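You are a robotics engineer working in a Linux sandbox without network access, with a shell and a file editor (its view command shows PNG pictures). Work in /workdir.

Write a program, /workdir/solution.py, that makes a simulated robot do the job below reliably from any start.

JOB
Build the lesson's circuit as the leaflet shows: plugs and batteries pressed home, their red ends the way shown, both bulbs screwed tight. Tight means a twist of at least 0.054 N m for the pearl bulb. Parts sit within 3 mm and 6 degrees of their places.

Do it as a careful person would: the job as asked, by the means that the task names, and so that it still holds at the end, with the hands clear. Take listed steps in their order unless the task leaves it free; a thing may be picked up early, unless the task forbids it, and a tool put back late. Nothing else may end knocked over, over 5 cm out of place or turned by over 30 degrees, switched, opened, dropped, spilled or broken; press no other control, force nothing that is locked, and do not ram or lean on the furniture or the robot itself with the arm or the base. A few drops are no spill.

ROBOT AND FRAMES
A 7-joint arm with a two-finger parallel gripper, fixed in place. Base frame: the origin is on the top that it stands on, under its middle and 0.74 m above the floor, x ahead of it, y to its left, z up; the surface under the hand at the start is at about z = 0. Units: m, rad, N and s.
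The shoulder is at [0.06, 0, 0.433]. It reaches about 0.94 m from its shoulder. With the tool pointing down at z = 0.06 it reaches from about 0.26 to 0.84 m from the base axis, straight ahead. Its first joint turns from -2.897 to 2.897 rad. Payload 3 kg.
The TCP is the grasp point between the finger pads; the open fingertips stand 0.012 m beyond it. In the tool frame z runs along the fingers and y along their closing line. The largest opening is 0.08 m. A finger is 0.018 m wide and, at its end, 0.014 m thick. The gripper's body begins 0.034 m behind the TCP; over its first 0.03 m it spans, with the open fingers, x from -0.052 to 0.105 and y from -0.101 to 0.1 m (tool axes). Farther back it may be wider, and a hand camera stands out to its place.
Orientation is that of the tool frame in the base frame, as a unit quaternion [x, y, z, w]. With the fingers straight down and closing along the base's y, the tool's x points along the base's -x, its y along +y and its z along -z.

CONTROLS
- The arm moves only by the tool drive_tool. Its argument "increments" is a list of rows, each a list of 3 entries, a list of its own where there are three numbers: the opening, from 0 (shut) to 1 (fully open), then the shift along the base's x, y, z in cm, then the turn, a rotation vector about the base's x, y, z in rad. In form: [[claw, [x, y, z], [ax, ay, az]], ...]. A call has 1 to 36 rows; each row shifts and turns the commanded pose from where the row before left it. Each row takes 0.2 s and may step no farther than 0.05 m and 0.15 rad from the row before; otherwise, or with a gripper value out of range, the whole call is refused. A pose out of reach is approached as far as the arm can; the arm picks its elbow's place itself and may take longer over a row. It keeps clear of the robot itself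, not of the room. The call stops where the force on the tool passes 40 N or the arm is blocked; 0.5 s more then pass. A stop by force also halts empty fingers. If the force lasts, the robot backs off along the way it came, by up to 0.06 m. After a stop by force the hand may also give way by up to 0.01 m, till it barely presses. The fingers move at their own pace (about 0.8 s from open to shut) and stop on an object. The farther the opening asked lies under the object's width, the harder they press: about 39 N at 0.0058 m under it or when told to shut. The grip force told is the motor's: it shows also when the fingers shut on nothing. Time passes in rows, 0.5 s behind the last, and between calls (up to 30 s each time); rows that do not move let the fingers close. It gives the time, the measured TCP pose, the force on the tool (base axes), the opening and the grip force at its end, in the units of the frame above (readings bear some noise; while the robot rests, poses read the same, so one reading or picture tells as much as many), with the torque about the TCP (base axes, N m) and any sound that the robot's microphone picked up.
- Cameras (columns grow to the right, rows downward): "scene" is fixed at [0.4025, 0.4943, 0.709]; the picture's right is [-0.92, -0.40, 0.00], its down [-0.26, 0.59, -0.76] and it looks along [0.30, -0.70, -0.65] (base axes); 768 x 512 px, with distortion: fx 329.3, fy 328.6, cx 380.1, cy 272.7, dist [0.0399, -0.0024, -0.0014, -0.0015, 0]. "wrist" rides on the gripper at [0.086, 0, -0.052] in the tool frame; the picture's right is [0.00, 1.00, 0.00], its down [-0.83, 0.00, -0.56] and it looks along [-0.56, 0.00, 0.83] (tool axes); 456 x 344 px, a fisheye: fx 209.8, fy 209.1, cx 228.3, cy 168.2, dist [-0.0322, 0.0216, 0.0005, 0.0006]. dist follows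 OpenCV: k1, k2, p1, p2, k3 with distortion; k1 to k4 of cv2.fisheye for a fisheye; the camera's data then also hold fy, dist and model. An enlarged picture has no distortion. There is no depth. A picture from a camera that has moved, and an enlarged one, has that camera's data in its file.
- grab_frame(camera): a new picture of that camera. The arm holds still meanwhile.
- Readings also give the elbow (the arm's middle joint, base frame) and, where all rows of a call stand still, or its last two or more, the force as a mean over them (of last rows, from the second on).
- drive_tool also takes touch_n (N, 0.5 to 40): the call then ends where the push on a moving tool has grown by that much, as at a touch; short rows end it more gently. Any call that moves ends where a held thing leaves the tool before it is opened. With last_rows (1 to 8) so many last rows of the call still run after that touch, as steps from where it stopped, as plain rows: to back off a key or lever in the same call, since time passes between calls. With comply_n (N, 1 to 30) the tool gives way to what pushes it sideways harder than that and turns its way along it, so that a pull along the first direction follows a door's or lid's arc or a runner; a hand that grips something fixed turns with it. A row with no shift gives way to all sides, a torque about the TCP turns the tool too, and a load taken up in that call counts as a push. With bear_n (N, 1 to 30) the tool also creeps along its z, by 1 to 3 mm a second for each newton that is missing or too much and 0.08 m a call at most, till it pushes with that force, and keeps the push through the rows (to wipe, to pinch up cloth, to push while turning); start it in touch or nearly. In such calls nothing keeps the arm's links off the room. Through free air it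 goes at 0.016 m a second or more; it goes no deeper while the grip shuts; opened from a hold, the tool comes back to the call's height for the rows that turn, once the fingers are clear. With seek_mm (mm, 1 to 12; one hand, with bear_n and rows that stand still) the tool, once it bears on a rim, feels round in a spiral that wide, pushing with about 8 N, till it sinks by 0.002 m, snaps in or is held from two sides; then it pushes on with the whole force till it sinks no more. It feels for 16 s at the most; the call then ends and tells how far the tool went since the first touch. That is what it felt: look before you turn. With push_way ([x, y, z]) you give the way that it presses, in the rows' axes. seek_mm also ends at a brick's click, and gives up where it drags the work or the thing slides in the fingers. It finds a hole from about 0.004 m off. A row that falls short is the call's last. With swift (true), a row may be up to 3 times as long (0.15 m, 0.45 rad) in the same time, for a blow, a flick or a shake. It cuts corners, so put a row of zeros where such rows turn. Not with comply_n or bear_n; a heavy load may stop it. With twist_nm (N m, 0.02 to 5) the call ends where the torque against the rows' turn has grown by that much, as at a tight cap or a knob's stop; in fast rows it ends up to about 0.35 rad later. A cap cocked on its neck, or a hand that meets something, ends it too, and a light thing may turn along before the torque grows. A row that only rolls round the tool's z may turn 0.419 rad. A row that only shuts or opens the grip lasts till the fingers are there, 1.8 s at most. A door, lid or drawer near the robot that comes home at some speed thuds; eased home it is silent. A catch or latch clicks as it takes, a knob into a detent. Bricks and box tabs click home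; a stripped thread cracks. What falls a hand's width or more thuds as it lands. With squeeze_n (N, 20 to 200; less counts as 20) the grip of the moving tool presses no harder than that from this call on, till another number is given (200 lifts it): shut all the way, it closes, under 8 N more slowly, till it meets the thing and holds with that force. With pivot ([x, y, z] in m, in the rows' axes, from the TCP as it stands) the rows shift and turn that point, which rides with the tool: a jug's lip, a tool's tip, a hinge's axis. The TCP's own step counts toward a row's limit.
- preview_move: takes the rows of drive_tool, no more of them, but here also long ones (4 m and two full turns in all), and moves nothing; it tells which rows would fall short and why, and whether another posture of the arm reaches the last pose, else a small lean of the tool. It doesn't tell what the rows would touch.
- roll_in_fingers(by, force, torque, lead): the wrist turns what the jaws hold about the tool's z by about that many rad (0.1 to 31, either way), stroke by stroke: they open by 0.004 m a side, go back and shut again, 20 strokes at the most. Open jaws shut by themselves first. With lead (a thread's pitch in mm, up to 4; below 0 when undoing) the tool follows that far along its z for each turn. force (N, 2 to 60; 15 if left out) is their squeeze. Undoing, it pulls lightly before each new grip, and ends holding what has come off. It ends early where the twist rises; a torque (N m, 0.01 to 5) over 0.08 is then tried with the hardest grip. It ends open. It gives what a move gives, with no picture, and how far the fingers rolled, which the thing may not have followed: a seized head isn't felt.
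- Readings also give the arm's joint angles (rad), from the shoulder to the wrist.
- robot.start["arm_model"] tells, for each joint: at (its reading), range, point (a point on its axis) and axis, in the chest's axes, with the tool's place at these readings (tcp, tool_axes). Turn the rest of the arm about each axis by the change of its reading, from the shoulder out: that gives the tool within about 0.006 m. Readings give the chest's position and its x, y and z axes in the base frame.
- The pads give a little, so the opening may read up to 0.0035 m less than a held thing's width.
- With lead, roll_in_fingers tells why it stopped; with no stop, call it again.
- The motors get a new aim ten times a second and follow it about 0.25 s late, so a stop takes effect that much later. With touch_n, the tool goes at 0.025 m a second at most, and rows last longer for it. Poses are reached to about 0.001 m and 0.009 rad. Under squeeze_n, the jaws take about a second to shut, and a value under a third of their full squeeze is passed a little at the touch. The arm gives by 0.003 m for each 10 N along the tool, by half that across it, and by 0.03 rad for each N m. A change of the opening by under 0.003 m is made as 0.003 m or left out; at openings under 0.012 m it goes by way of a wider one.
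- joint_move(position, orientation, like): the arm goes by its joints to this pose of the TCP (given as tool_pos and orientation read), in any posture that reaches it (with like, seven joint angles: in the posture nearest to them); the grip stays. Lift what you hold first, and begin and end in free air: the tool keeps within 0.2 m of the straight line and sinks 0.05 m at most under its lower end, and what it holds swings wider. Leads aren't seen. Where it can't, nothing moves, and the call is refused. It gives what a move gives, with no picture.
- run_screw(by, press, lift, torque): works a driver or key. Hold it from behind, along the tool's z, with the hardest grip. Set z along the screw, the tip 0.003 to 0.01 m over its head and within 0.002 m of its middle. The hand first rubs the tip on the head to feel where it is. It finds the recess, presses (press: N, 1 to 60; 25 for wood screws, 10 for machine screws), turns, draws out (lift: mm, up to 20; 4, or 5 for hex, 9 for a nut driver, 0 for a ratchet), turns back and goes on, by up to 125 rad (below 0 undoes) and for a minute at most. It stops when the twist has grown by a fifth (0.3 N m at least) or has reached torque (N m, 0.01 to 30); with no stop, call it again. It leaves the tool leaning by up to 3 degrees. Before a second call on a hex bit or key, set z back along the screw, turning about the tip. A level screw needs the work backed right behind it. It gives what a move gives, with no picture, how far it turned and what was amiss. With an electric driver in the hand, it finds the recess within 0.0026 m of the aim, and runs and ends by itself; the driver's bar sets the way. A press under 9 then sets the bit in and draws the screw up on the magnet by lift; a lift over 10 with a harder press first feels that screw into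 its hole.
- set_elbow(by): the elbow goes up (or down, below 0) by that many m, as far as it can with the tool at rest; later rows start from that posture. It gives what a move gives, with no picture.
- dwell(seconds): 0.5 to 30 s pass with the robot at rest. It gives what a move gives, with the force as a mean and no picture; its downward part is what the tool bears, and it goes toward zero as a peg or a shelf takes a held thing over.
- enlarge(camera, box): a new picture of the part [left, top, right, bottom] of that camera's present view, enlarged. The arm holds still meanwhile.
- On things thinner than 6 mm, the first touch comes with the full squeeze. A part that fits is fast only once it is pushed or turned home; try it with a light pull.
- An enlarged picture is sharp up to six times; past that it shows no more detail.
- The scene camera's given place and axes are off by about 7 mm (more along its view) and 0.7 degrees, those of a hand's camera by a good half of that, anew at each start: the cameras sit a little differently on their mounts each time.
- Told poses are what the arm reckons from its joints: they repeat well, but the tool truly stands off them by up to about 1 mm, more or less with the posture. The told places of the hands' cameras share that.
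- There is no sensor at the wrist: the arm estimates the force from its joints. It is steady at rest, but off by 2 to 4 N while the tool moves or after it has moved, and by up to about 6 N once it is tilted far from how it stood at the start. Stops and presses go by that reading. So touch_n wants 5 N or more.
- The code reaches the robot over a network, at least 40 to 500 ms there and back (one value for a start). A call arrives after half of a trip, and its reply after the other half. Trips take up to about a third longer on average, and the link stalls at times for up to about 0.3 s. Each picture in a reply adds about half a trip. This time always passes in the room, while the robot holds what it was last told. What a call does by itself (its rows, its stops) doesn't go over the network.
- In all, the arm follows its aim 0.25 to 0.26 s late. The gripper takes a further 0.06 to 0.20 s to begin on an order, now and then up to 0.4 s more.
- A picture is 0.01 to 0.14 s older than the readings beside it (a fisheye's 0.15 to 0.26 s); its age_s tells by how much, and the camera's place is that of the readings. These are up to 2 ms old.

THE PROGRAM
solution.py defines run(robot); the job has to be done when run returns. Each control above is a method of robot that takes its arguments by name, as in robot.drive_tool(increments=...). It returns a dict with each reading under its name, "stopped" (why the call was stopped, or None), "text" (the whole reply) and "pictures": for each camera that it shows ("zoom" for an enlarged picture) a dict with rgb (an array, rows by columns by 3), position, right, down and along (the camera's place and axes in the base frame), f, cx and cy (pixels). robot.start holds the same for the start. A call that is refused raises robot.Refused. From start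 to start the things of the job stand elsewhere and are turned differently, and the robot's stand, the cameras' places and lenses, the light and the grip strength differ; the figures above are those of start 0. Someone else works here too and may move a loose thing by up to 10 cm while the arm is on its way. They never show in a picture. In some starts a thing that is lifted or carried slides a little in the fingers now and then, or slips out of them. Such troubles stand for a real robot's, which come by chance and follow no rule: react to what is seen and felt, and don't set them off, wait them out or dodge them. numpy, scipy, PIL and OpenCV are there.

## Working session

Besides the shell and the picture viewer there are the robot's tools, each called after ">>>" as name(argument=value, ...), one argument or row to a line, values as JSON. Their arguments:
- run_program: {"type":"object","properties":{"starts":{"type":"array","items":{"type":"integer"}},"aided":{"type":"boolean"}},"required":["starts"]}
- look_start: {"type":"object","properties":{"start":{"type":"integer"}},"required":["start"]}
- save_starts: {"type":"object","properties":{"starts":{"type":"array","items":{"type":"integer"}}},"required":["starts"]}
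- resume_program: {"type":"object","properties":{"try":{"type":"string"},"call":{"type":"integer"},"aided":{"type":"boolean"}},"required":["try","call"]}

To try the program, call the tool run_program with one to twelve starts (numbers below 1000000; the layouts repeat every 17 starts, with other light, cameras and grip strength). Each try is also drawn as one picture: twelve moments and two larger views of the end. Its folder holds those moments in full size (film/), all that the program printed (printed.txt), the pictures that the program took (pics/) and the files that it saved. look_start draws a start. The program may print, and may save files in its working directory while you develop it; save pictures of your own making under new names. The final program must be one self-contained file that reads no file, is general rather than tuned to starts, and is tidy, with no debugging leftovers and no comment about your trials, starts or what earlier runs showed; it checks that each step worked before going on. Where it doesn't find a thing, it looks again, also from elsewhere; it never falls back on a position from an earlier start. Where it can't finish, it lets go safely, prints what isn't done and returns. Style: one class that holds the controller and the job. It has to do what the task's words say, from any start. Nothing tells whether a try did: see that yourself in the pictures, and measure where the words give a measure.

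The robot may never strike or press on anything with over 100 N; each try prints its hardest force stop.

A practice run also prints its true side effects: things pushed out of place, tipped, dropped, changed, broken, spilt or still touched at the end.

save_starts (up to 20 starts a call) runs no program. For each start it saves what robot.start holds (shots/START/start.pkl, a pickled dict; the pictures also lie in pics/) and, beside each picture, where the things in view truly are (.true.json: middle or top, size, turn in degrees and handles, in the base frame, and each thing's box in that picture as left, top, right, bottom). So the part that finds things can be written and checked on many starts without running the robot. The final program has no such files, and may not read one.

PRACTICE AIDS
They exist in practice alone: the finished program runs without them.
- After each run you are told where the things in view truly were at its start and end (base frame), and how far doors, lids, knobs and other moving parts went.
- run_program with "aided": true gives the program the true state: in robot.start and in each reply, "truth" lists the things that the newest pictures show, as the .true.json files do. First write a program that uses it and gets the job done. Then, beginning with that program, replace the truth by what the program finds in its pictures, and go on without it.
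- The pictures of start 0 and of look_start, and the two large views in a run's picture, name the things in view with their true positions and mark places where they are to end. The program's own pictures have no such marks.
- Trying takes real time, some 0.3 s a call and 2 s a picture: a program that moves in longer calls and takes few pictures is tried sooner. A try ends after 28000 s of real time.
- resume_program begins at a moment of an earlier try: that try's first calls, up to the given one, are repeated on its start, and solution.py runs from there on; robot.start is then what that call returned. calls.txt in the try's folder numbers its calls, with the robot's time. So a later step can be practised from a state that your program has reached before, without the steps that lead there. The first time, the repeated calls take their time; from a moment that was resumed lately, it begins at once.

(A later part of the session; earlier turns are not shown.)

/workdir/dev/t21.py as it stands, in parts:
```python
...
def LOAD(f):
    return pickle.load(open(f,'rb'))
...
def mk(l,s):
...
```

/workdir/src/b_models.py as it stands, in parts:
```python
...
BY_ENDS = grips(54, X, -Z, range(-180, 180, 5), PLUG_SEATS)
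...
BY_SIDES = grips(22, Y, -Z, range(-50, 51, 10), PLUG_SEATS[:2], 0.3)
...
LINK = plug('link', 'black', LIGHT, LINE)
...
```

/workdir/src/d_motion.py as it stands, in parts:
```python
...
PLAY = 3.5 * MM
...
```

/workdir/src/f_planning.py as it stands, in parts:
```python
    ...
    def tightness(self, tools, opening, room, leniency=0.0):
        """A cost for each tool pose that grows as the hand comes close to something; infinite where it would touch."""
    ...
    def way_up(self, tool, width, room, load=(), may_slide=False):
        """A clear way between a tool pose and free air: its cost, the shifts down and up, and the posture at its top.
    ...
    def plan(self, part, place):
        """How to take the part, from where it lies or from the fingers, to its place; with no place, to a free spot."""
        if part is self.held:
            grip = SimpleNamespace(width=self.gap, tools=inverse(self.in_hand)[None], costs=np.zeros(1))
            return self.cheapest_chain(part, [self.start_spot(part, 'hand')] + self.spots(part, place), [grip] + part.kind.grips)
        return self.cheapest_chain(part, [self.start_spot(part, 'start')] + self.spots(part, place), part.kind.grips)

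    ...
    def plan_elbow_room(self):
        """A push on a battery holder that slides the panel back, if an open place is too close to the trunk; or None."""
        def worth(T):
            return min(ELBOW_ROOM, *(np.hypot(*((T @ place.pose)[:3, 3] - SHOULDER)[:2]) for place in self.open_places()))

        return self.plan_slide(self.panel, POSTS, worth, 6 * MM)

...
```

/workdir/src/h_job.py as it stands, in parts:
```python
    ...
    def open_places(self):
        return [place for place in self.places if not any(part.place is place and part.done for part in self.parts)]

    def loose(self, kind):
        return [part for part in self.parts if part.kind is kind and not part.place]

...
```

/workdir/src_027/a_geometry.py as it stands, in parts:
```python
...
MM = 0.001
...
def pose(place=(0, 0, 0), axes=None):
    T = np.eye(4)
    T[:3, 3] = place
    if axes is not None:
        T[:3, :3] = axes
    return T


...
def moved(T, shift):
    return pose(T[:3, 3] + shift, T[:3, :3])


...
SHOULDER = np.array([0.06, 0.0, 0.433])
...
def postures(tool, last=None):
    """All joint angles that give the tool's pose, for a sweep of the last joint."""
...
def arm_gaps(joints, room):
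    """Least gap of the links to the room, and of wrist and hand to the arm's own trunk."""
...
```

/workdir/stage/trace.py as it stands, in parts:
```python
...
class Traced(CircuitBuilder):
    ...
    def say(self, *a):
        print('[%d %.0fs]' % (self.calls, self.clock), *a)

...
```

```bash
cd /workdir && grep -h "passed its limit" runs/02[4579]_start*/trace.txt | grep snap | awk '{for(i=1;i<=NF;i++){if($i=="gap")g=$(i+1); if($i=="at"&&$(i+2)=="N")f=$(i+1)}; printf "gap%s:%s ", g,f}'; echo; echo -n "snaps by gap: "; grep -h " snap " runs/02[4579]_start*/trace.txt | awk '{for(i=1;i<=NF;i++){if($i=="gap")g=$(i+1)}; k=(g>50)?"ends":(g>22.8)?"top":(g>17)?"sides":"batt"; n[k]++} END{for(k in n)printf "%s %d, ",k,n[k]}'; echo; grep -h "push " runs/029_start*/trace.txt | grep -E "push (True|False)" | awk '{n[$4]++} END{for(k in n)print k,n[k]}'; grep -h "standing bulb" runs/029_start*/trace.txt | sed 's/.*\[//; s/\].*//' | awk -F, '{printf "%s", $3}'; echo; grep -h "standing" runs/029_start*/trace.txt | grep -v bulb | grep array | sed 's/.*(\[//; s/\].*//' | awk -F, '{print $3}' | sort -n | sed -n '1p;$p'; grep -A12 "PICK yellow" runs/029_start38/trace.txt | cut -c1-150; sed -n '/^\[244/,/^\[350/p' runs/029_start35/trace.txt | cut -c1-170
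```

```text
gap24.3:40 gap24.4:54 gap53.3:44 gap23.5:63 gap24.2:40 gap23.9:46 gap24.5:63 gap23.9:46 gap24.5:52 gap23.7:78 
snaps by gap: sides 33, batt 65, top 115, ends 249, 
True 153
 0.7 0.9  1.1  0.9  1.2  0.8  1.2  2.   0.4  0.7  1.2 2.5  2.8  2.7  0.8  2.6  2.2  2.6 1.   1.9  0.5  0.7  0.7 0.3  0.9 0.8 1.1 0.7 0.3 0.5
 -1.1
 1.6
[391 726s] PICK yellow lamp w54 ^0 at [ 222.5 -144.8   41.3] arm 1.4 
[395 732s]    confirm agree 0.80 n 132 moved [ 0.6  0.3 -0.  -0.2  0.8 -1. ]
[397 736s]    lower left 0.5 F [-1.1 -1.3  1.1]
[401 741s]    held agree 0.76 gap 53.4 change [ 0.1  0.5  0.1 -0.7 -0.  -0.6]
[401 741s] PUT home ^0 at [347.8   9.2  46.3] arm 0.7
[406 748s]    held agree 0.82 gap 53.4 change [-0.  -0.1  0.2 -0.1  0.1 -0.6]
[407 748s]    board agree 0.83 n 184 moved [ 0.   0.  -0.4 -0.1 -0.7 -0.6]
[409 752s]    lower left 1.1 F [-0.8 -1.1  6.4]
[414 757s]       drive_tool z 46.2 F [-4.1 -0.8 13.1] gap 53.4 None []  snap 
[415 758s]    push True steps 5 peak 18 above home 0.1
[417 761s] PICK resistor w54 ^0 at [411.4 334.   41.1] arm 0.3 
[422 774s]    confirm agree 0.90 n 172 moved [-0.   0.1 -0.1  0.3 -4.9  1.3]
[424 778s]    lower left 0.9 F [-1.  -0.7  3.1]
[244 407s]    refind False agree 0.88 [-0.5 -0.3  0.2 -0.2 -0.4 -0.5]
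[244 407s]    board agree 0.88 n 272 moved [-0.5 -0.3  0.2 -0.2 -0.4 -0.5]
Trying again: the holes are not to be seen.
[244 407s] PUT patch v12 at [235.4 445.1  53.5] arm 0.3
[249 420s]    lower left -0.4 F [-0.5  0.   1.9]
[257 429s] inspect [-240.2 -104.8] [('fuse', [236.6, 445.1, 33.0], [-0.0, -1.0, -0.0], 8.3)] lead 0.00
[257 429s] PICK fuse w54 ^50 at [226.6 444.4  41.3] arm 0.5 
[263 438s]    confirm agree 0.84 n 111 moved [ 1.6  1.3 -0.  -0.3 -0.6 -0.8]
[265 442s]    lower left 0.2 F [1.3 1.1 0.5]
[269 446s]    held agree 0.80 gap 53.2 change [-0.1 -0.9 -0.6  2.   0.2 -0.5]
[269 446s] PUT rack v40 at [361.1 443.7  41.5] arm 0.4
[276 457s]    held agree 0.71 gap 53.2 change [ 0.6  0.2  0.9 -4.6  0.1  1.8]
[277 457s]    board agree 0.53 n 139 moved [-0.   0.5 -0.4  0.5 -1.1 -2.8]
[279 460s]       drive_tool z 57.7 F [-1.8  1.1  1.7] gap 53.2 stopped in row 4: the force on the tool changed by as much as was aske []   
[279 460s]    lower left 15.5 F [-1.8  1.1  1.7]
[283 479s]    held agree 0.73 gap 53.2 change [ 0.1 -0.4 -0.2  2.   0.1 -1.6]
[288 485s]    refind True agree 0.75 [-12.8  11.5   0.    0.   -0.5  -3.2]
[288 485s]    board agree 0.75 n 337 moved [-12.8  11.5   0.    0.   -0.5  -3.2]
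Trying again: a board has moved.
[288 485s] PUT rack v40 at [348.2 454.9  42. ] arm 0.1
[292 490s]    held agree 0.77 gap 53.2 change [0.1 0.1 0.1 1.1 0.1 0.4]
[293 490s]    board agree 0.42 n 176 moved [ 0.   0.3 -0.4  0.5 -1.1 -2.7]
[295 493s]       drive_tool z 57.5 F [-2.6  1.3 -0.1] gap 53.2 stopped in row 4: the force on the tool changed by as much as was aske []   
[295 493s]    lower left 15.7 F [-2.6  1.3 -0.1]
[299 512s]    held agree 0.77 gap 53.2 change [-0.6 -0.1 -0.5 -0.9  0.3  0.3]
[304 518s]    refind True agree 0.76 [-11.7  11.5   0.3  -0.1  -0.5  -6.7]
[304 518s]    board agree 0.76 n 332 moved [-11.7  11.5   0.3  -0.1  -0.5  -6.7]
Trying again: a board has moved.
[304 518s] PUT patch ^29 at [336.7 456.2  48. ] arm 0.2
[308 531s]    lower left 0.2 F [-1.   2.3  0.5]
[317 542s] inspect [-254.9  -15.1] [('fuse', [332.6, 456.1, 32.7], [-0.0, 1.0, 0.0], 5.8)] lead 0.00
[317 542s] PICK fuse w54 v29 at [339.1 456.3  44. ] arm 0.1 
[321 551s]    confirm agree 0.78 n 199 moved [-1.   0.5  0.  -0.6 -2.4  0.7]
[324 556s]    lower left -0.5 F [-1.7  0.6  0.2]
[328 561s]    held agree 0.88 gap 53.2 change [ 2.1 -0.9  5.3  0.3 79.2 -9.4]
[328 561s] PUT rack ^55 at [185.5 466.4  40.5] arm 0.4
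[334 570s]    held agree 0.89 gap 53.2 change [ 0.3 -0.2  0.2  5.9 -0.3 -0.3]
[339 575s]    refind False agree 0.90 [-0.1  0.2  0.3 -0.1 -0.5 -0.2]
[339 575s]    board agree 0.90 n 272 moved [-0.1  0.2  0.3 -0.1 -0.5 -0.2]
Trying again: the holes are not to be seen.
[339 575s] PUT rack ^55 at [185.2 558.3  40.3] arm 0.2
[343 581s]    held agree 0.88 gap 53.2 change [-0.3  0.2 -0.1  0.8 -0.2  3.2]
[344 581s]    board agree 0.88 n 84 moved [-1.   1.8  0.1 -0.1 -0.  -1.4]
[347 585s]    lower left 0.3 F [ 1.6 -0.3  0.7]
[352 591s]    refind False agree 0.90 [ 0.2  0.2  0.5 -0.3 -0.6 -0.8]
[352 591s] PICK fuse w54 v0 at [201.4 559.4  45. ] arm 0.2 
[357 599s]    confirm agree 0.86 n 191 moved [-1.9  1.3 -0.1 -0.7 -0.7  4.4]
[359 602s]    lower left -0.3 F [-0.8  1.3  1. ]
[363 607s]    held agree 0.86 gap 53.2 change [ 0.2  0.6  0.1  2.  -0.2 -1.8]
[363 607s] PUT entry v0 at [416.6  87.4  56. ] arm 0.3
[369 614s]    held agree 0.89 gap 53.2 change [ 0.1 -0.2  0.2  0.3 -0.   1.2]
[370 614s]    board agree 0.82 n 190 moved [-1.  -0.9 -0.4  0.7  0.2 -3.9]
[373 618s]       drive_tool z 58.4 F [-0.3 -0.4  1.2] gap 53.2 stopped in row 5: the force on the tool changed by as much as was aske []   
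[373 618s]    lower left 2.8 F [-0.3 -0.4  1.2]
[378 625s]    refind False agree 0.79 [ 0.1 -1.3  0.6 -0.2 -0.2 -4.2]
[378 625s] PRESS fuse
[378 625s]    fastening ^0 arm 0.4
[385 634s]    confirm agree 0.85 n 191 moved [-1.8 -1.3  2.2 -0.6  0.7 -2.8]
[387 638s]    lower left -0.2 F [-1.2  1.9  1.1]
[395 643s]       drive_tool z 59.5 F [-2.  0. 12.] gap 24.3 None []  snap 
[396 644s]    push True steps 8 peak 16 above home 0.5
[397 646s] PICK link w54 ^0 at [326.3 560.   40.7] arm 0.3 
[405 661s]    confirm agree 0.84 n 127 moved [ 0.2 -0.4 -0.  -0.3  0.8  0.6]
[407 665s]    lower left -0.3 F [-0.3  1.2  1.2]
[411 670s]    held agree 0.87 gap 53.2 change [-0.2  0.4 -0.4  2.   0.2  1.1]
[411 670s] PUT home v0 at [367.3 285.9  45.1] arm 0.1
[417 676s]    held agree 0.92 gap 53.2 change [ 0.2 -0.2  0.1  1.7  0.4  0.1]
[418 676s]    board agree 0.93 n 196 moved [ 0.3 -0.2 -0.2  0.5  0.3 -1.8]
[421 679s]       drive_tool z 54.5 F [-0.3  1.   2.8] gap 53.2 stopped in row 5: the force on the tool changed by as much as was aske []   
[421 679s]    lower left 2.5 F [-0.3  1.   2.8]
[428 684s]       drive_tool z 44.5 F [-1.5  1.1 13.2] gap 53.2 None []  snap 
[429 685s]    push True steps 7 peak 19 above home -0.5
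[431 688s] PICK white lamp w54 ^5 at [347.9 -49.3  41.4] arm 0.7 
[436 694s]    confirm agree 0.78 n 130 moved [ 1.1  1.5 -0.   0.3  1.4  0.4]
[439 699s]    lower left -0.1 F [-0.1  1.1  2.5]
[443 704s]    held agree 0.81 gap 53.2 change [ 0.1 -0.3  0.4  2.4 -2.1 -0.2]
[443 704s] PUT home ^5 at [362.8 198.2  45.7] arm 0.7
[451 716s]    held agree 0.80 gap 53.2 change [-0.1 -0.1 -0.1  1.7 -0.   0.4]
[452 716s]    board agree 0.75 n 264 moved [-0.3 -0.1 -0.7 -0.4 -1.4 -1.9]
[455 720s]       drive_tool z 54.5 F [-0.2  1.4 -2. ] gap 53.2 stopped in row 5: the force on the tool changed by as much as was aske []   
[455 720s]    lower left 2.5 F [-0.2  1.4 -2. ]
[462 725s]       drive_tool z 45.1 F [-2.  -0.2 13.8] gap 53.5 None []  snap 
[463 726s]    push True steps 7 peak 20 above home 0.1
[465 728s] PICK yellow lamp w54 v0 at [222.1 -48.3  41.6] arm 2.6 
[470 736s]    confirm agree 0.77 n 132 moved [ 0.3  0.2 -0.1  0.6  3.4 -1.3]
[473 741s]    lower left -0.1 F [-0.6  0.5  1.3]
[477 746s]    held agree 0.75 gap 53.5 change [ 0.4 -0.3  0.7 -1.9 -0.2  0.4]
[477 746s] PUT home v0 at [360.2 110.2  46.1] arm 0.5
[484 756s]    held agree 0.75 gap 53.5 change [-0.3 -0.3  0.1  1.3  0.   0.6]
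[485 756s]    board agree 0.74 n 194 moved [-0.2 -1.  -0.6  0.2 -1.9 -3.1]
[487 759s]       drive_tool z 56.5 F [1.  0.7 2.8] gap 53.5 stopped in row 4: the force on the tool changed by as much as was aske []   
[487 759s]    lower left 3.8 F [1.  0.7 2.8]
[488 766s]       drive_tool z 50.8 F [-0.7  1.4  1.6] gap 53.5 stopped in row 2: it sank and bears again, or is held from two sides;  [-0.2 -0.5 -5. ]   
[492 768s]       drive_tool z 46.3 F [-1.6  1.4 11. ] gap 53.5 None []  snap 
[493 769s]    push True steps 4 peak 16 above home 0.6
[495 773s] PICK resistor w54 ^0 at [389.  466.8  40.8] arm 0.3 
[500 780s]    confirm agree 0.89 n 172 moved [-0.5  0.8  0.   0.5 -4.   0.7]
[503 785s]    lower left 0.7 F [0.8 1.7 1.1]
[507 789s]    held agree 0.91 gap 53.2 change [  0.    0.3   3.4   0.1 -30.4  -4.9]
[507 789s] PUT home ^1 at [310.1 288.5  49.7] arm 0.1
[511 794s]    held agree 0.90 gap 53.2 change [-0.1 -0.   0.1 -1.5  0.  -2.8]
[512 794s]    board agree 0.91 n 162 moved [ 0.4  0.4 -0.2  0.6  0.3 -2.2]
[515 797s]       drive_tool z 58.4 F [0.  0.9 1.7] gap 53.2 stopped in row 5: the force on the tool changed by as much as was aske []   
[515 797s]    lower left 1.8 F [0.  0.9 1.7]
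[522 802s]       drive_tool z 48.9 F [-2.5 -2.1 13.2] gap 53.2 None []  snap 
[523 803s]    push True steps 7 peak 17 above home -0.7
[525 806s] PICK diode w54 ^0 at [261.4 468.2  40.7] arm 0.0 
[529 811s]    confirm agree 0.73 n 166 moved [ 0.5  1.7 -0.1  0.4 -0.   5.4]
[532 816s]    lower left -0.1 F [-0.1  1.2  0.4]
[536 820s]    held agree 0.78 gap 53.5 change [-0.   0.3 -0.3  0.4  0.2 -1.3]
[536 820s] PUT home ^0 at [305.7 200.7  45.1] arm 0.8
[542 827s]    held agree 0.81 gap 53.5 change [ 0.   0.2 -0.1 -0.5  0.1 -2.1]
[543 827s]    board agree 0.89 n 151 moved [-0.4  0.3 -0.6  0.3 -0.  -2.3]
[546 831s]    lower left 2.2 F [-0.7 -0.6  6.9]
[552 836s]       drive_tool z 44.0 F [-2.1 -3.3 17. ] gap 53.5 None []  snap 
[553 836s]    push True steps 6 peak 17 above home -0.5
[555 840s] PICK link w54 ^4 at [388.4 558.9  40.7] arm 0.2 
[560 855s]    confirm agree 0.72 n 126 moved [-1.4  1.3  0.  -0.3 -0.5  4.1]
[562 859s]    lower left 0.3 F [0.5 1.8 1.3]
[566 864s]    held agree 0.86 gap 53.2 change [-0.7 -0.5 -0.1  3.1 -1.5 -0.2]
[566 864s] PUT home ^4 at [302.1 112.6  45.8] arm 0.8
[572 871s]    held agree 0.92 gap 53.2 change [-0.1 -0.3 -0.1 -0.7  0.3 -0.7]
[573 871s]    board agree 0.83 n 128 moved [ 0.1 -0.2 -0.4  0.1 -1.3 -2.5]
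[576 874s]       drive_tool z 59.4 F [ 0.6 -0.5  1.8] gap 53.5 stopped in row 4: the force on the tool changed by as much as was aske []   
[576 874s]    lower left 7.1 F [ 0.6 -0.5  1.8]
[577 879s]       drive_tool z 49.5 F [-0.2  0.7  0.5] gap 53.2 stopped in row 2: it sank and bears again, or is held from two sides;  [-1.9  0.7 -9.8]   
[581 882s]       drive_tool z 45.0 F [ 0.5 -1.1 12.1] gap 53.2 None []  snap 
[582 882s]    push True steps 4 peak 16 above home -0.3
[584 886s] PICK buzzer w54 ^4 at [284.3 -48.8  41.1] arm 1.1 
[588 890s]    confirm agree 0.78 n 176 moved [ 0.1  0.2 -0.1 -0.4 -0.8 -0.5]
[590 894s]    lower left 1.0 F [0.5 1.1 1.1]
[594 899s]    held agree 0.75 gap 53.2 change [ -1.1  -1.1   4.4   5.1 -20.4  -2.8]
[594 899s] PUT home ^6 at [247.5 202.4  51. ] arm 0.8
[598 905s]    held agree 0.79 gap 53.2 change [-0.   0.4 -0.2 -1.   2.1  0.5]
[599 905s]    board agree 0.72 n 78 moved [ 0.3  0.3 -0.3 -0.4 -0.4 -2.7]
[601 908s]       drive_tool z 58.5 F [0.1 0.7 0.9] gap 53.2 stopped in row 5: the force on the tool changed by as much as was aske []   
[601 908s]    lower left 1.1 F [0.1 0.7 0.9]
[608 914s]       drive_tool z 49.9 F [-1.6  2.8 15.4] gap 53.2 None []  snap 
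[609 914s]    push True steps 7 peak 15 above home -0.5
[611 918s] PICK link w20 ^0 at [194.8 641.2  16.8] arm 0.1 
[616 929s]    confirm agree 0.64 n 99 moved [  0.8   0.4  -0.   -1.1  -0.1 -17.4]
[618 933s]    lower left 0.5 F [1.4 1.5 0.9]
[622 938s]    held agree 0.86 gap 20.0 change [-3.4 -0.3  0.2  0.4  8.4 -6. ]
[622 938s] PUT patch v0 at [210.4 503.3  40.7] arm 0.0
[625 949s]    lower left 0.6 F [0.5 1.5 2.1]
[634 960s] inspect [-300.9 -135.1] [('link', [212.8, 505.9, 32.6], [0.0, -1.0, -0.0], 3.6)] lead 0.00
[634 960s] PICK link w54 v45 at [206.3 512.4  41.8] arm 0.6 
[639 972s]    confirm agree 0.88 n 127 moved [ 1.4 -1.4  0.2  0.1  0.7 -0.5]
[642 976s]    lower left 0.4 F [-1.6  0.   2.1]
[646 981s]    held agree 0.90 gap 53.2 change [-0.9  0.4 -0.5  1.1 -0.6  0.8]
[646 981s] PUT entry ^45 at [252.7 114.8  53.3] arm 0.5
[655 993s]    held agree 0.93 gap 53.2 change [ 0.3 -0.2  0.5  1.9 -0.7 -3. ]
[656 993s]    board agree 0.98 n 60 moved [-1.5  0.5 -0.   0.1 -0.3 -4.6]
[659 997s]       drive_tool z 59.3 F [-2.5  1.3  2.1] gap 53.2 stopped in row 5: the force on the tool changed by as much as was aske []   
[659 997s]    lower left 5.9 F [-2.5  1.3  2.1]
[660 1001s]       drive_tool z 52.6 F [-3.   0.6 -0.7] gap 53.2 stopped in row 2: it sank and bears again, or is held from two sides;  [ 2.  -0.4 -6.6]   
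[662 1004s] PRESS link
[662 1004s]    fastening ^0 arm 1.4
[668 1012s]    confirm agree 0.87 n 127 moved [-0.6  0.3  0.9  0.3  9.7 -2.5]
[670 1016s]    lower left 0.5 F [-0.1  0.8  1.2]
[677 1021s]       drive_tool z 58.7 F [-7.  -0.8 15.7] gap 23.5 None []  snap 
[678 1022s]    push True steps 7 peak 22 above home 0.5
[679 1024s] SHOVE v0 [256.5 626.3  24. ] [ -0.1 -46.    0. ]
[684 1036s]    lower left -0.5 F [-1.   0.8  1. ]
[703 1050s]    went [  0.2 -43.   -1.1]
[707 1055s]    refind True agree 0.18 [ 108.6 -106.2    0.     0.     0.1   83.1]
[713 1066s] inspect [-428.2  -36.2] [('resistor', [316.8, 633.0, 10.9], [0.0, 1.0, 0.0], 5.3)] lead 0.00
[713 1066s] PICK resistor w54 ^0 at [316.8 633.   16.9] arm 0.2 
[718 1086s]    confirm agree 0.86 n 190 moved [ 0.1 -0.1 -0.1  1.1  0.6  3.4]
[720 1090s]    lower left 0.0 F [-0.2  1.5  0.7]
[724 1095s]    held agree 0.86 gap 54.0 change [-0.1 -0.5 -0.3  0.8  2.1 -1.1]
[724 1095s] PUT patch v0 at [333.8 514.6  39.7] arm 0.0
[727 1106s]    lower left 0.9 F [0.9 0.  4.3]
[735 1115s] inspect [-314.4  -14.9] [('resistor', [334.3, 514.9, 33.1], [-0.0, 1.0, 0.0], 6.0)] lead 0.00
[735 1115s] PICK resistor w54 v39 at [342.7 514.9  43. ] arm 0.1 
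[739 1126s]    confirm agree 0.88 n 176 moved [-0.9 -0.2 -0.1 -0.1 -3.6  1.3]
[741 1130s]    lower left -0.6 F [-1.   0.3  1.3]
[745 1134s]    held agree 0.87 gap 53.2 change [ 0.  -0.7  0.2  3.1 -0.  -2.5]
[745 1134s] PUT rack ^49 at [400.5 527.   40.1] arm 0.4
[753 1146s]    held agree 0.90 gap 53.2 change [-0.1  0.9 -0.3  2.1  1.9 -1.5]
[754 1146s]    board agree 0.86 n 111 moved [-1.6 -1.  -0.2  0.1 -0.  -0.2]
[756 1148s]    lower left 0.4 F [-3.8  0.1  3. ]
[761 1156s]    refind True agree 0.85 [-1.5 -0.2  0.3 -0.  -0.7  0.5]
[761 1156s] PICK resistor w54 v0 at [389.4 525.6  41.5] arm 0.0 
[765 1159s]    confirm agree 0.89 n 172 moved [ 0.3 -0.2 -0.1  0.3 -4.2  4.9]
[768 1164s]    lower left -0.5 F [0.  0.3 1.4]
[772 1168s]    held agree 0.91 gap 53.5 change [ 0.2  0.2  0.1 -0.6  2.2 -2.9]
[772 1168s] PUT home v0 at [251.1 291.7  45.3] arm 0.4
[779 1178s]    held agree 0.90 gap 53.5 change [-0.1 -0.8  0.3 -1.4  0.2 -2.8]
[780 1178s]    board agree 0.78 n 117 moved [ 0.5  0.9  0.   0.1 -0.2 -2.7]
[783 1181s]       drive_tool z 55.1 F [-1.7  0.   2.9] gap 53.5 stopped in row 4: the force on the tool changed by as much as was aske []   
[783 1181s]    lower left 2.5 F [-1.7  0.   2.9]
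[790 1187s]       drive_tool z 44.9 F [-2.  -1.9 14. ] gap 53.5 None []  snap 
[791 1187s]    push True steps 7 peak 19 above home -0.7
[793 1190s] PICK bulb w17 v29 at [ 279.5 -232.8   17.8] arm 0.9 
[798 1214s]    confirm agree 0.82 n 77 moved [ 0.7 -0.7  0.  -0.  -0.6  2.7]
[801 1218s]    lower left 0.6 F [1.4 0.9 0.8]
[805 1223s]    held agree 0.56 gap 14.6 change [ 0.7  0.5  0.2  0.1  2.  -0. ]
[805 1223s] PUT entry ^50 at [369.9 189.6  71.1] arm 0.4
[812 1234s]    held agree 0.59 gap 14.6 change [ 0.2 -0.   0.6  0.5 -0.3  3.2]
[813 1234s]    board agree 0.82 n 76 moved [-0.1 -0.1  0.1  0.4 -0.2 -0.9]
[815 1236s]       drive_tool z 72.2 F [-2.7 -0.2 -0.9] gap 14.6 stopped in row 3: the force on the tool changed by as much as was aske []   
[815 1236s]    lower left 0.8 F [-2.7 -0.2 -0.9]
[817 1239s] SCREW
[817 1239s]    fastening v0 arm 0.2
[822 1245s]    confirm agree 0.84 n 62 moved [-0.5 -0.2 -0.3  0.4  1.  -0.2]
[824 1248s]    lower left 0.8 F [-0.9  0.1  1.1]
[826 1321s]       roll_in_fingers z 70.2 F [0.5 1.7 0.3] gap 25.1 the twist at the wrist rose to the torque asked for []   15.167
[827 1333s]       roll_in_fingers z 70.0 F [-0.2  2.5 -0.1] gap 25.1 the twist at the wrist rose to the torque asked for []   0.035
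[828 1334s] PICK bulb w17 ^1 at [ 381.6 -223.1   16.2] arm 0.2 
[832 1352s]    confirm agree 0.63 n 91 moved [ 0.4  0.6  0.  -0.3  0.1 10. ]
[835 1357s]    lower left -0.6 F [0.5 1.7 1.3]
[839 1362s]    held agree 0.56 gap 15.1 change [ 0.1 -0.3  0.5  0.3  0.7 -1.7]
[839 1362s] PUT patch ^0 at [ 438.9 -250.9   17.8] arm 0.2
[844 1385s]    lower left 0.6 F [ 0.  -0.1  0.6]
[853 1396s] inspect [449.7 119.6] [('bulb', [434.9, -253.1, 8.3], [-0.98, 0.0, 0.19], 5.2)] lead 0.00
[853 1396s] PICK bulb w17 ^38 at [ 433.9 -254.1   17.9] arm 0.3 
[858 1410s]    confirm agree 0.77 n 93 moved [ 0.7 -0.   0.  -0.3  0.4 -1.5]
[861 1414s]    lower left 0.2 F [1.1 1.3 0.5]
[865 1419s]    held agree 0.53 gap 15.1 change [ 0.7 -0.3  0.4  0.2  0.3 -0.2]
[865 1419s] PUT entry v40 at [365.3 103.1  74.5] arm 0.6
[874 1432s]    held agree 0.61 gap 15.1 change [-0.5 -0.1 -0.7  1.1  0.4 -0.9]
[875 1432s]    board agree 0.51 n 116 moved [ 0.1  0.6 -0.3  0.2 -0.2 -0.4]
[877 1434s]       drive_tool z 78.1 F [-2.5 -0.5 -1.6] gap 15.1 stopped in row 3: the force on the tool changed by as much as was aske []   
[877 1434s]    lower left 4.8 F [-2.5 -0.5 -1.6]
[878 1440s]       drive_tool z 73.7 F [-2.4  1.6 -1.3] gap 15.1 stopped in row 2: it sank and bears again, or is held from two sides;  [-1.1 -2.  -2.2]   
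[884 1448s]    refind True agree 0.95 [ 0.6 -2.2  0.7 -0.8 -0.2 -4.3]
[884 1448s] SCREW
[884 1448s]    fastening v0 arm 0.6
[888 1453s]    confirm agree 0.59 n 64 moved [-0.5 -0.4  0.6 -0.9 -0.   6.4]
[890 1456s]    lower left 0.0 F [0.4 0.8 1.8]
[892 1522s]       roll_in_fingers z 72.6 F [-0.4  0.5 -0.3] gap 25.1 the twist at the wrist rose to the torque asked for []   15.341
[893 1533s]       roll_in_fingers z 72.4 F [ 0.9  0.9 -1.1] gap 25.1 the twist at the wrist rose to the torque asked for []   0.035
[894 1535s] PICK battery w14 v1 at [411.2 -96.3  37.6] arm 0.3 
[898 1540s]    confirm agree 0.57 n 70 moved [ 0.   0.2 -0.   0.2  0.1 -6.4]
[900 1544s]    lower left -0.3 F [0.  0.7 1.9]
[904 1548s]    held agree 0.78 gap 13.0 change [ 1.7  0.  -0.7  3.  29.  -2.1]
[904 1548s] PUT home v8 at [422.6 225.3  44.6] arm 0.3
[909 1554s]    held agree 0.79 gap 13.0 change [ 0.5 -0.2 -0.5  1.3  5.7 -4.1]
[910 1554s]    board agree 0.75 n 130 moved [-0.7  0.3 -0.3  0.3  0.1  1.5]
[912 1557s]       drive_tool z 55.8 F [-0.2  1.1  1.5] gap 13.0 stopped in row 4: the force on the tool changed by as much as was aske []   
[912 1557s]    lower left 7.8 F [-0.2  1.1  1.5]
[913 1562s]       drive_tool z 49.0 F [ 0.2  0.8 -1. ] gap 13.2 stopped in row 2: it sank and bears again, or is held from two sides;  [-0.8 -0.3 -6.6]   
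[918 1565s]       drive_tool z 43.4 F [ 3.1 -3.2 10.4] gap 13.0 None []  snap 
[919 1566s]    push True steps 5 peak 12 above home -1.3
[921 1569s] PICK battery w14 ^1 at [ 347.6 -141.9   37.3] arm 0.9 
[926 1576s]    confirm agree 0.57 n 72 moved [ 0.   0.3 -0.   0.7 -0.  -2.3]
[929 1580s]    lower left -0.2 F [ 0.1 -0.2  1.3]
[933 1585s]    held agree 0.79 gap 13.0 change [ 1.9 -0.3 -0.7  2.7 26.5 -3.4]
[933 1585s] PUT home v8 at [419.8 158.4  44.6] arm 0.3
[937 1591s]    held agree 0.76 gap 13.0 change [ 0.2  0.1 -0.5  0.   3.6 -2.9]
[938 1591s]    board agree 0.76 n 138 moved [-1.4  0.3 -0.4  0.6 -0.3  0.3]
[940 1593s]       drive_tool z 55.7 F [1.2 2.3 0.6] gap 13.0 stopped in row 3: the force on the tool changed by as much as was aske []   
[940 1593s]    lower left 7.9 F [1.2 2.3 0.6]
[941 1599s]       drive_tool z 49.8 F [2.1 1.6 0. ] gap 13.0 stopped in row 2: it sank and bears again, or is held from two sides;  [-0.9 -0.8 -5.5]   
[946 1602s]       drive_tool z 44.8 F [ 2.   0.7 11.6] gap 13.0 None []  snap 
[947 1603s]    push True steps 5 peak 12 above home 0.7
[956 1616s]    refind True agree 0.91 [-1.2  1.3  0.2  0.1 -1.6 -0.3]
[956 1616s]    standing push switch (array([-0.2, -0.4, -0.1]), True) agree 0.72
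[956 1616s]    standing fuse (array([0. , 0.4, 0.1]), True) agree 0.53
[956 1616s]    standing link (array([-0.1, -0.2, -0.2]), True) agree 0.69
[956 1616s]    standing white lamp (array([-0.3,  0. ,  0.4]), True) agree 0.63
[956 1616s]    standing yellow lamp (array([-0.1, -0. ,  0.2]), True) agree 0.63
[956 1616s]    standing resistor (array([ 0. , -0. , -0.1]), True) agree 0.57
[956 1616s]    standing diode (array([0.1, 0.1, 0.3]), True) agree 0.75
[956 1616s]    standing link (array([0. , 0.3, 0.3]), True) agree 0.89
[956 1616s]    standing resistor (array([-0.1, -0.1, -0.2]), True) agree 0.38
[956 1616s]    standing buzzer (array([-0. , -0.3, -0.3]), True) agree 0.34
[956 1616s]    standing link (array([ 0. ,  0.3, -0.3]), True) agree 0.21
[956 1616s]    standing bulb (array([ 0.2, -0.1,  1.2]), True) agree 0.57
[956 1616s]    standing bulb (array([-0.1, -0.4,  2. ]), True) agree 0.89
[956 1616s]    standing battery (array([ 0.1, -0.7, -0.5]), True) agree 0.67
[956 1616s]    standing battery (array([-0. , -0.9,  0.5]), True) agree 0.71
END calls 956 pics 166 clock 1616 cpu 252 open 0
```

```bash
cd /workdir/dev && cat > t44.py <<'P'
from t21 import *
L=LOAD('/workdir/runs/029_start44/log.pkl'); l=min(L,key=lambda l:abs(l['n']-822)); b=mk(l,44); b.gap=0.08
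b.panel.origin=L[12]['boards'][0]
pl=b.open_places()[0]; T=b.panel.pose@pl.pose; print(T[:3,3],np.hypot(*(T[:3,3]-SHOULDER)[:2]), 'origin',b.panel.origin[:2,3],b.panel.pose[:2,3])
if __name__=='__main__':
    part=b.loose(LINK)[0]; print(say(b.plan(part,pl)),'|',say(b.plan(part,None)))
    room=b.room(part)
    for fam,name in ((BY_ENDS,'ends'),(BY_SIDES,'sides')):
      for k,turned in enumerate(LINK.alike):
        tools=moved(T,7*MM*Z)@turned@fam.tools; tilt_=np.degrees(np.arccos(-tools[:,2,2])); c=b.tightness(tools,fam.width+2*PLAY,room)
        ok=np.nonzero(np.isfinite(c)&(tilt_<62))[0]
        res=[]
        for i in ok:
            q=postures(tools[i]); res.append((round(float(arm_gaps(q,room).max()*1000),1) if len(q) else -99, int(tilt_[i]), round(float(b.way_up(tools[i],fam.width,room).cost),1)))
        print(name,k,len(ok),sorted(res,reverse=True)[:8])
    print(b.plan_elbow_room())
P
OMP_NUM_THREADS=1 python t44.py; grep -E "PICK|PUT|SHOVE|went|refind" ../runs/024_start10/trace.txt ../runs/025_start27/trace.txt -h | grep -E "SHOVE|went|refind|at \[2[01][0-9.]* +-?[0-9]{1,2}\." | cut -c1-120
```

```text
[0.21 0.1  0.04] 0.17625019121553462 origin [0.27 0.1 ] [0.29 0.1 ]
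14.0 w54^0 pav0 w54v39 ra^50 w54v4 hov4 | 3.7 w54^0 pav0
ends 0 42 [(58.3, 19, 1.9), (57.1, 19, 1.9), (56.1, 19, 2.0), (52.8, 39, 0.8), (51.4, 14, inf), (51.3, 39, 1.3), (50.5, 14, inf), (49.8, 14, 3.9)]
ends 1 42 [(58.3, 19, 1.9), (57.1, 19, 1.9), (56.1, 19, 2.0), (52.8, 39, 0.8), (51.4, 14, inf), (51.3, 39, 1.3), (50.5, 14, inf), (49.8, 14, 3.9)]
sides 0 0 []
sides 1 0 []
None
[236 548s] SHOVE v0 [322.8  40.6  40. ] [39.7 -4.5  0. ]
[243 569s]    went [ 9.7 -1.2 -0.3]
[247 575s]    refind True agree 0.80
[806 1599s]    refind False agree 0.51
[834 1643s]    refind False agree 0.51
[264 539s] SHOVE v0 [322.5  41.9  40. ] [41.7 -4.8  0. ]
[286 571s]    went [38.5 -4.9  2. ]
[290 577s]    refind True agree 0.16
[757 1370s] PUT home ^24 at [213.4  96.7  44.7] arm 2.3
[811 1465s] PUT entry ^44 at [216.9   9.5  52.2] arm 0.9
```

```bash
cd /workdir; ls; wc -l src/*; cat mk.sh; cat src/h_job.py
```

```text
dev
lay.py
mk.sh
pics
runs
shots
solution.py
src
src_017
src_024
src_027
stage
start0
   235 src/a_geometry.py
   243 src/b_models.py
   380 src/c_vision.py
   221 src/d_motion.py
   306 src/e_looking.py
   255 src/f_planning.py
   146 src/g_handling.py
   138 src/h_job.py
  1924 total
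#!/bin/bash
cd /workdir
python - "$1" <<'P'
import os,sys
parts=[open('src/'+f).read().rstrip('\n')+'\n' for f in sorted(os.listdir('src')) if f.endswith('.py')]
s=parts[0]+''.join(('\n' if p.startswith(' ') else '\n\n')+p for p in parts[1:])
if sys.argv[1]!='final': s+=open('stage/trace.py').read()
open('solution.py','w').write(s);compile(s,'solution.py','exec');print(s.count('\n'),'lines')
P
    # ------------------------------------------------------------ the job

    def occupant(self, place):
        return next((part for part in self.parts if part.place is place), None)

    def open_places(self):
        return [place for place in self.places if not any(part.place is place and part.done for part in self.parts)]

    def loose(self, kind):
        return [part for part in self.parts if part.kind is kind and not part.place]

    def slide(self, move):
        """Makes a planned push on a board, and measures where that has left it."""
        self.shove(move, 22)
        if self.refind(move.pushed) and move.pushed is self.panel:
            self.calibrate()

    def put_down(self, place):
        """Makes the next move with the held part, planned for how it is held; after two mishaps it is laid down."""
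        self.fumbles += 1
        plan = (self.fumbles < 3 and self.plan(self.held, place)) or (self.fumbles < 5 and self.plan(self.held, None))
        if plan:
            self.put(plan[1][1], place)
        else:
            self.unload()

    def unload(self):
        """Lays the held part down on a free patch, however it hangs in the fingers."""
        for point, yaw in itertools.product(self.free_patches(self.tool[:3, 3]), np.arange(8) * np.pi / 4):
            tool = pose(point + 0.02 * Z, turn(Z, yaw) @ DOWNWARD)
            way = self.way_up(tool, self.gap, self.room())
            if np.isfinite(way.cost):
                self.descend(tool, way)
                return self.lay_down(point[2] + 0.01)
        raise Setback(f'there is nowhere to put the {self.held.kind.name}')

    def advance(self, places):
        """Does the next thing toward filling the open places of one step: the leftmost that can be done."""
        if self.held:
            return self.put_down(next((place for place in places if place.kind is self.held.kind), None))
        self.look_again(places)
        move = not self.attempts and self.plan_elbow_room()
        if move:
            return self.slide(move)
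        for part in filter(None, map(self.occupant, places)):
            return self.screw(part) if part.kind is BULB else self.press(part)
        for place in places:
            plans = [(plan, part) for part in self.loose(place.kind) for plan in [self.plan(part, place)] if plan]
            if plans:
                (_, chain), part = min(plans, key=lambda option: option[0][0] + 10 * (option[1].conviction < SURE))
                self.pick(part, chain[0])
                return self.put_down(place)
        self.make_way([part for place in places for part in self.loose(place.kind)])

    def make_way(self, stuck):
        """Frees a part that cannot be gripped: takes a neighbour away, or pushes it clear, or a board away from it.

        Failing that, it has a fresh look and lets the hand come closer to things.
        """
        for part in stuck:
            for other in self.blockers(part):
                plan = self.plan(other, None)
                if plan:
                    self.pick(other, plan[1][0])
                    return self.put(plan[1][1], None)
            move = part.conviction > SURE and (self.plan_shove(part) or self.plan_widening(part))
            if move and move.pushed is part:
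                return self.follow(part, part.pose[:3, 3] + self.shove(move, 8))
            if move:
                self.slide(move)
                return self.follow(part, part.pose[:3, 3])
        self.patience -= 2 if stuck else PATIENCE // 3
        if stuck:
            self.clutter, self.boldness = [], min(self.boldness + MM * (stuck[0].conviction > SURE), 3 * MM)
            self.lose(stuck[0], stuck[0].pose[:3, 3], 'cannot be gripped')
        raise Setback('a part was not found')

    def check_circuit(self):
        """Looks the finished circuit over, closely where there is doubt; what is not at home is open again."""
        def at_home(part):
            return part and part.place and part.pose[2, 3] < part.kind.home + 2 * MM

        middle = apply(self.panel.pose, PANEL_TOP * Z)
        views = [self.view_from(middle, 0.16, 0.27, 25)]
        views.append(self.view_from(middle, 0.16, 0.27, 25, views))
        self.refind(self.panel, views)
        for place in self.places:
            if not at_home(self.sight_place(place, views)):
                point = (self.panel.pose @ place.pose)[:3, 3]
                if not at_home(self.sight_place(place, self.close_views(point))):
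                    self.lose(self.occupant(place), point, 'is not at home')

    def assemble(self):
        """Works through the leaflet's steps in their order, and takes up again whatever goes wrong."""
        while self.clock < TIME_LIMIT:
            places = self.open_places()
            try:
                if not self.surveyed:
                    self.survey()
                elif places:
                    self.advance([place for place in places if place.step == places[0].step])
                else:
                    return self.check_circuit()
            except Setback as setback:
                self.patience -= 1
                if self.patience <= 0:
                    raise
                print(f'Trying again: {setback}.')
            if len(self.open_places()) < len(places):
                self.attempts, self.boldness = [], 0.0
        raise Setback('the work makes no headway')

    def let_go(self):
        """Sets down what is in the fingers, at the worst right where the hand is, and takes the hand up."""
        with suppress(Setback):
            if self.held:
                self.unload()
        with suppress(Setback):
            if self.held:
                self.way_out = [self.tool]
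                self.lower(0.01)
                self.release()
        with suppress(Setback):
            self.withdraw()

    def build(self):
        try:
            self.assemble()
        except Setback as setback:
            print(f'Giving up: {setback}.')
        finally:
            self.let_go()
        for place in self.open_places():
            print(f'Not done: the {place.kind.name} of step {place.step + 1}.')


def run(robot):
    CircuitBuilder(robot).build()
```

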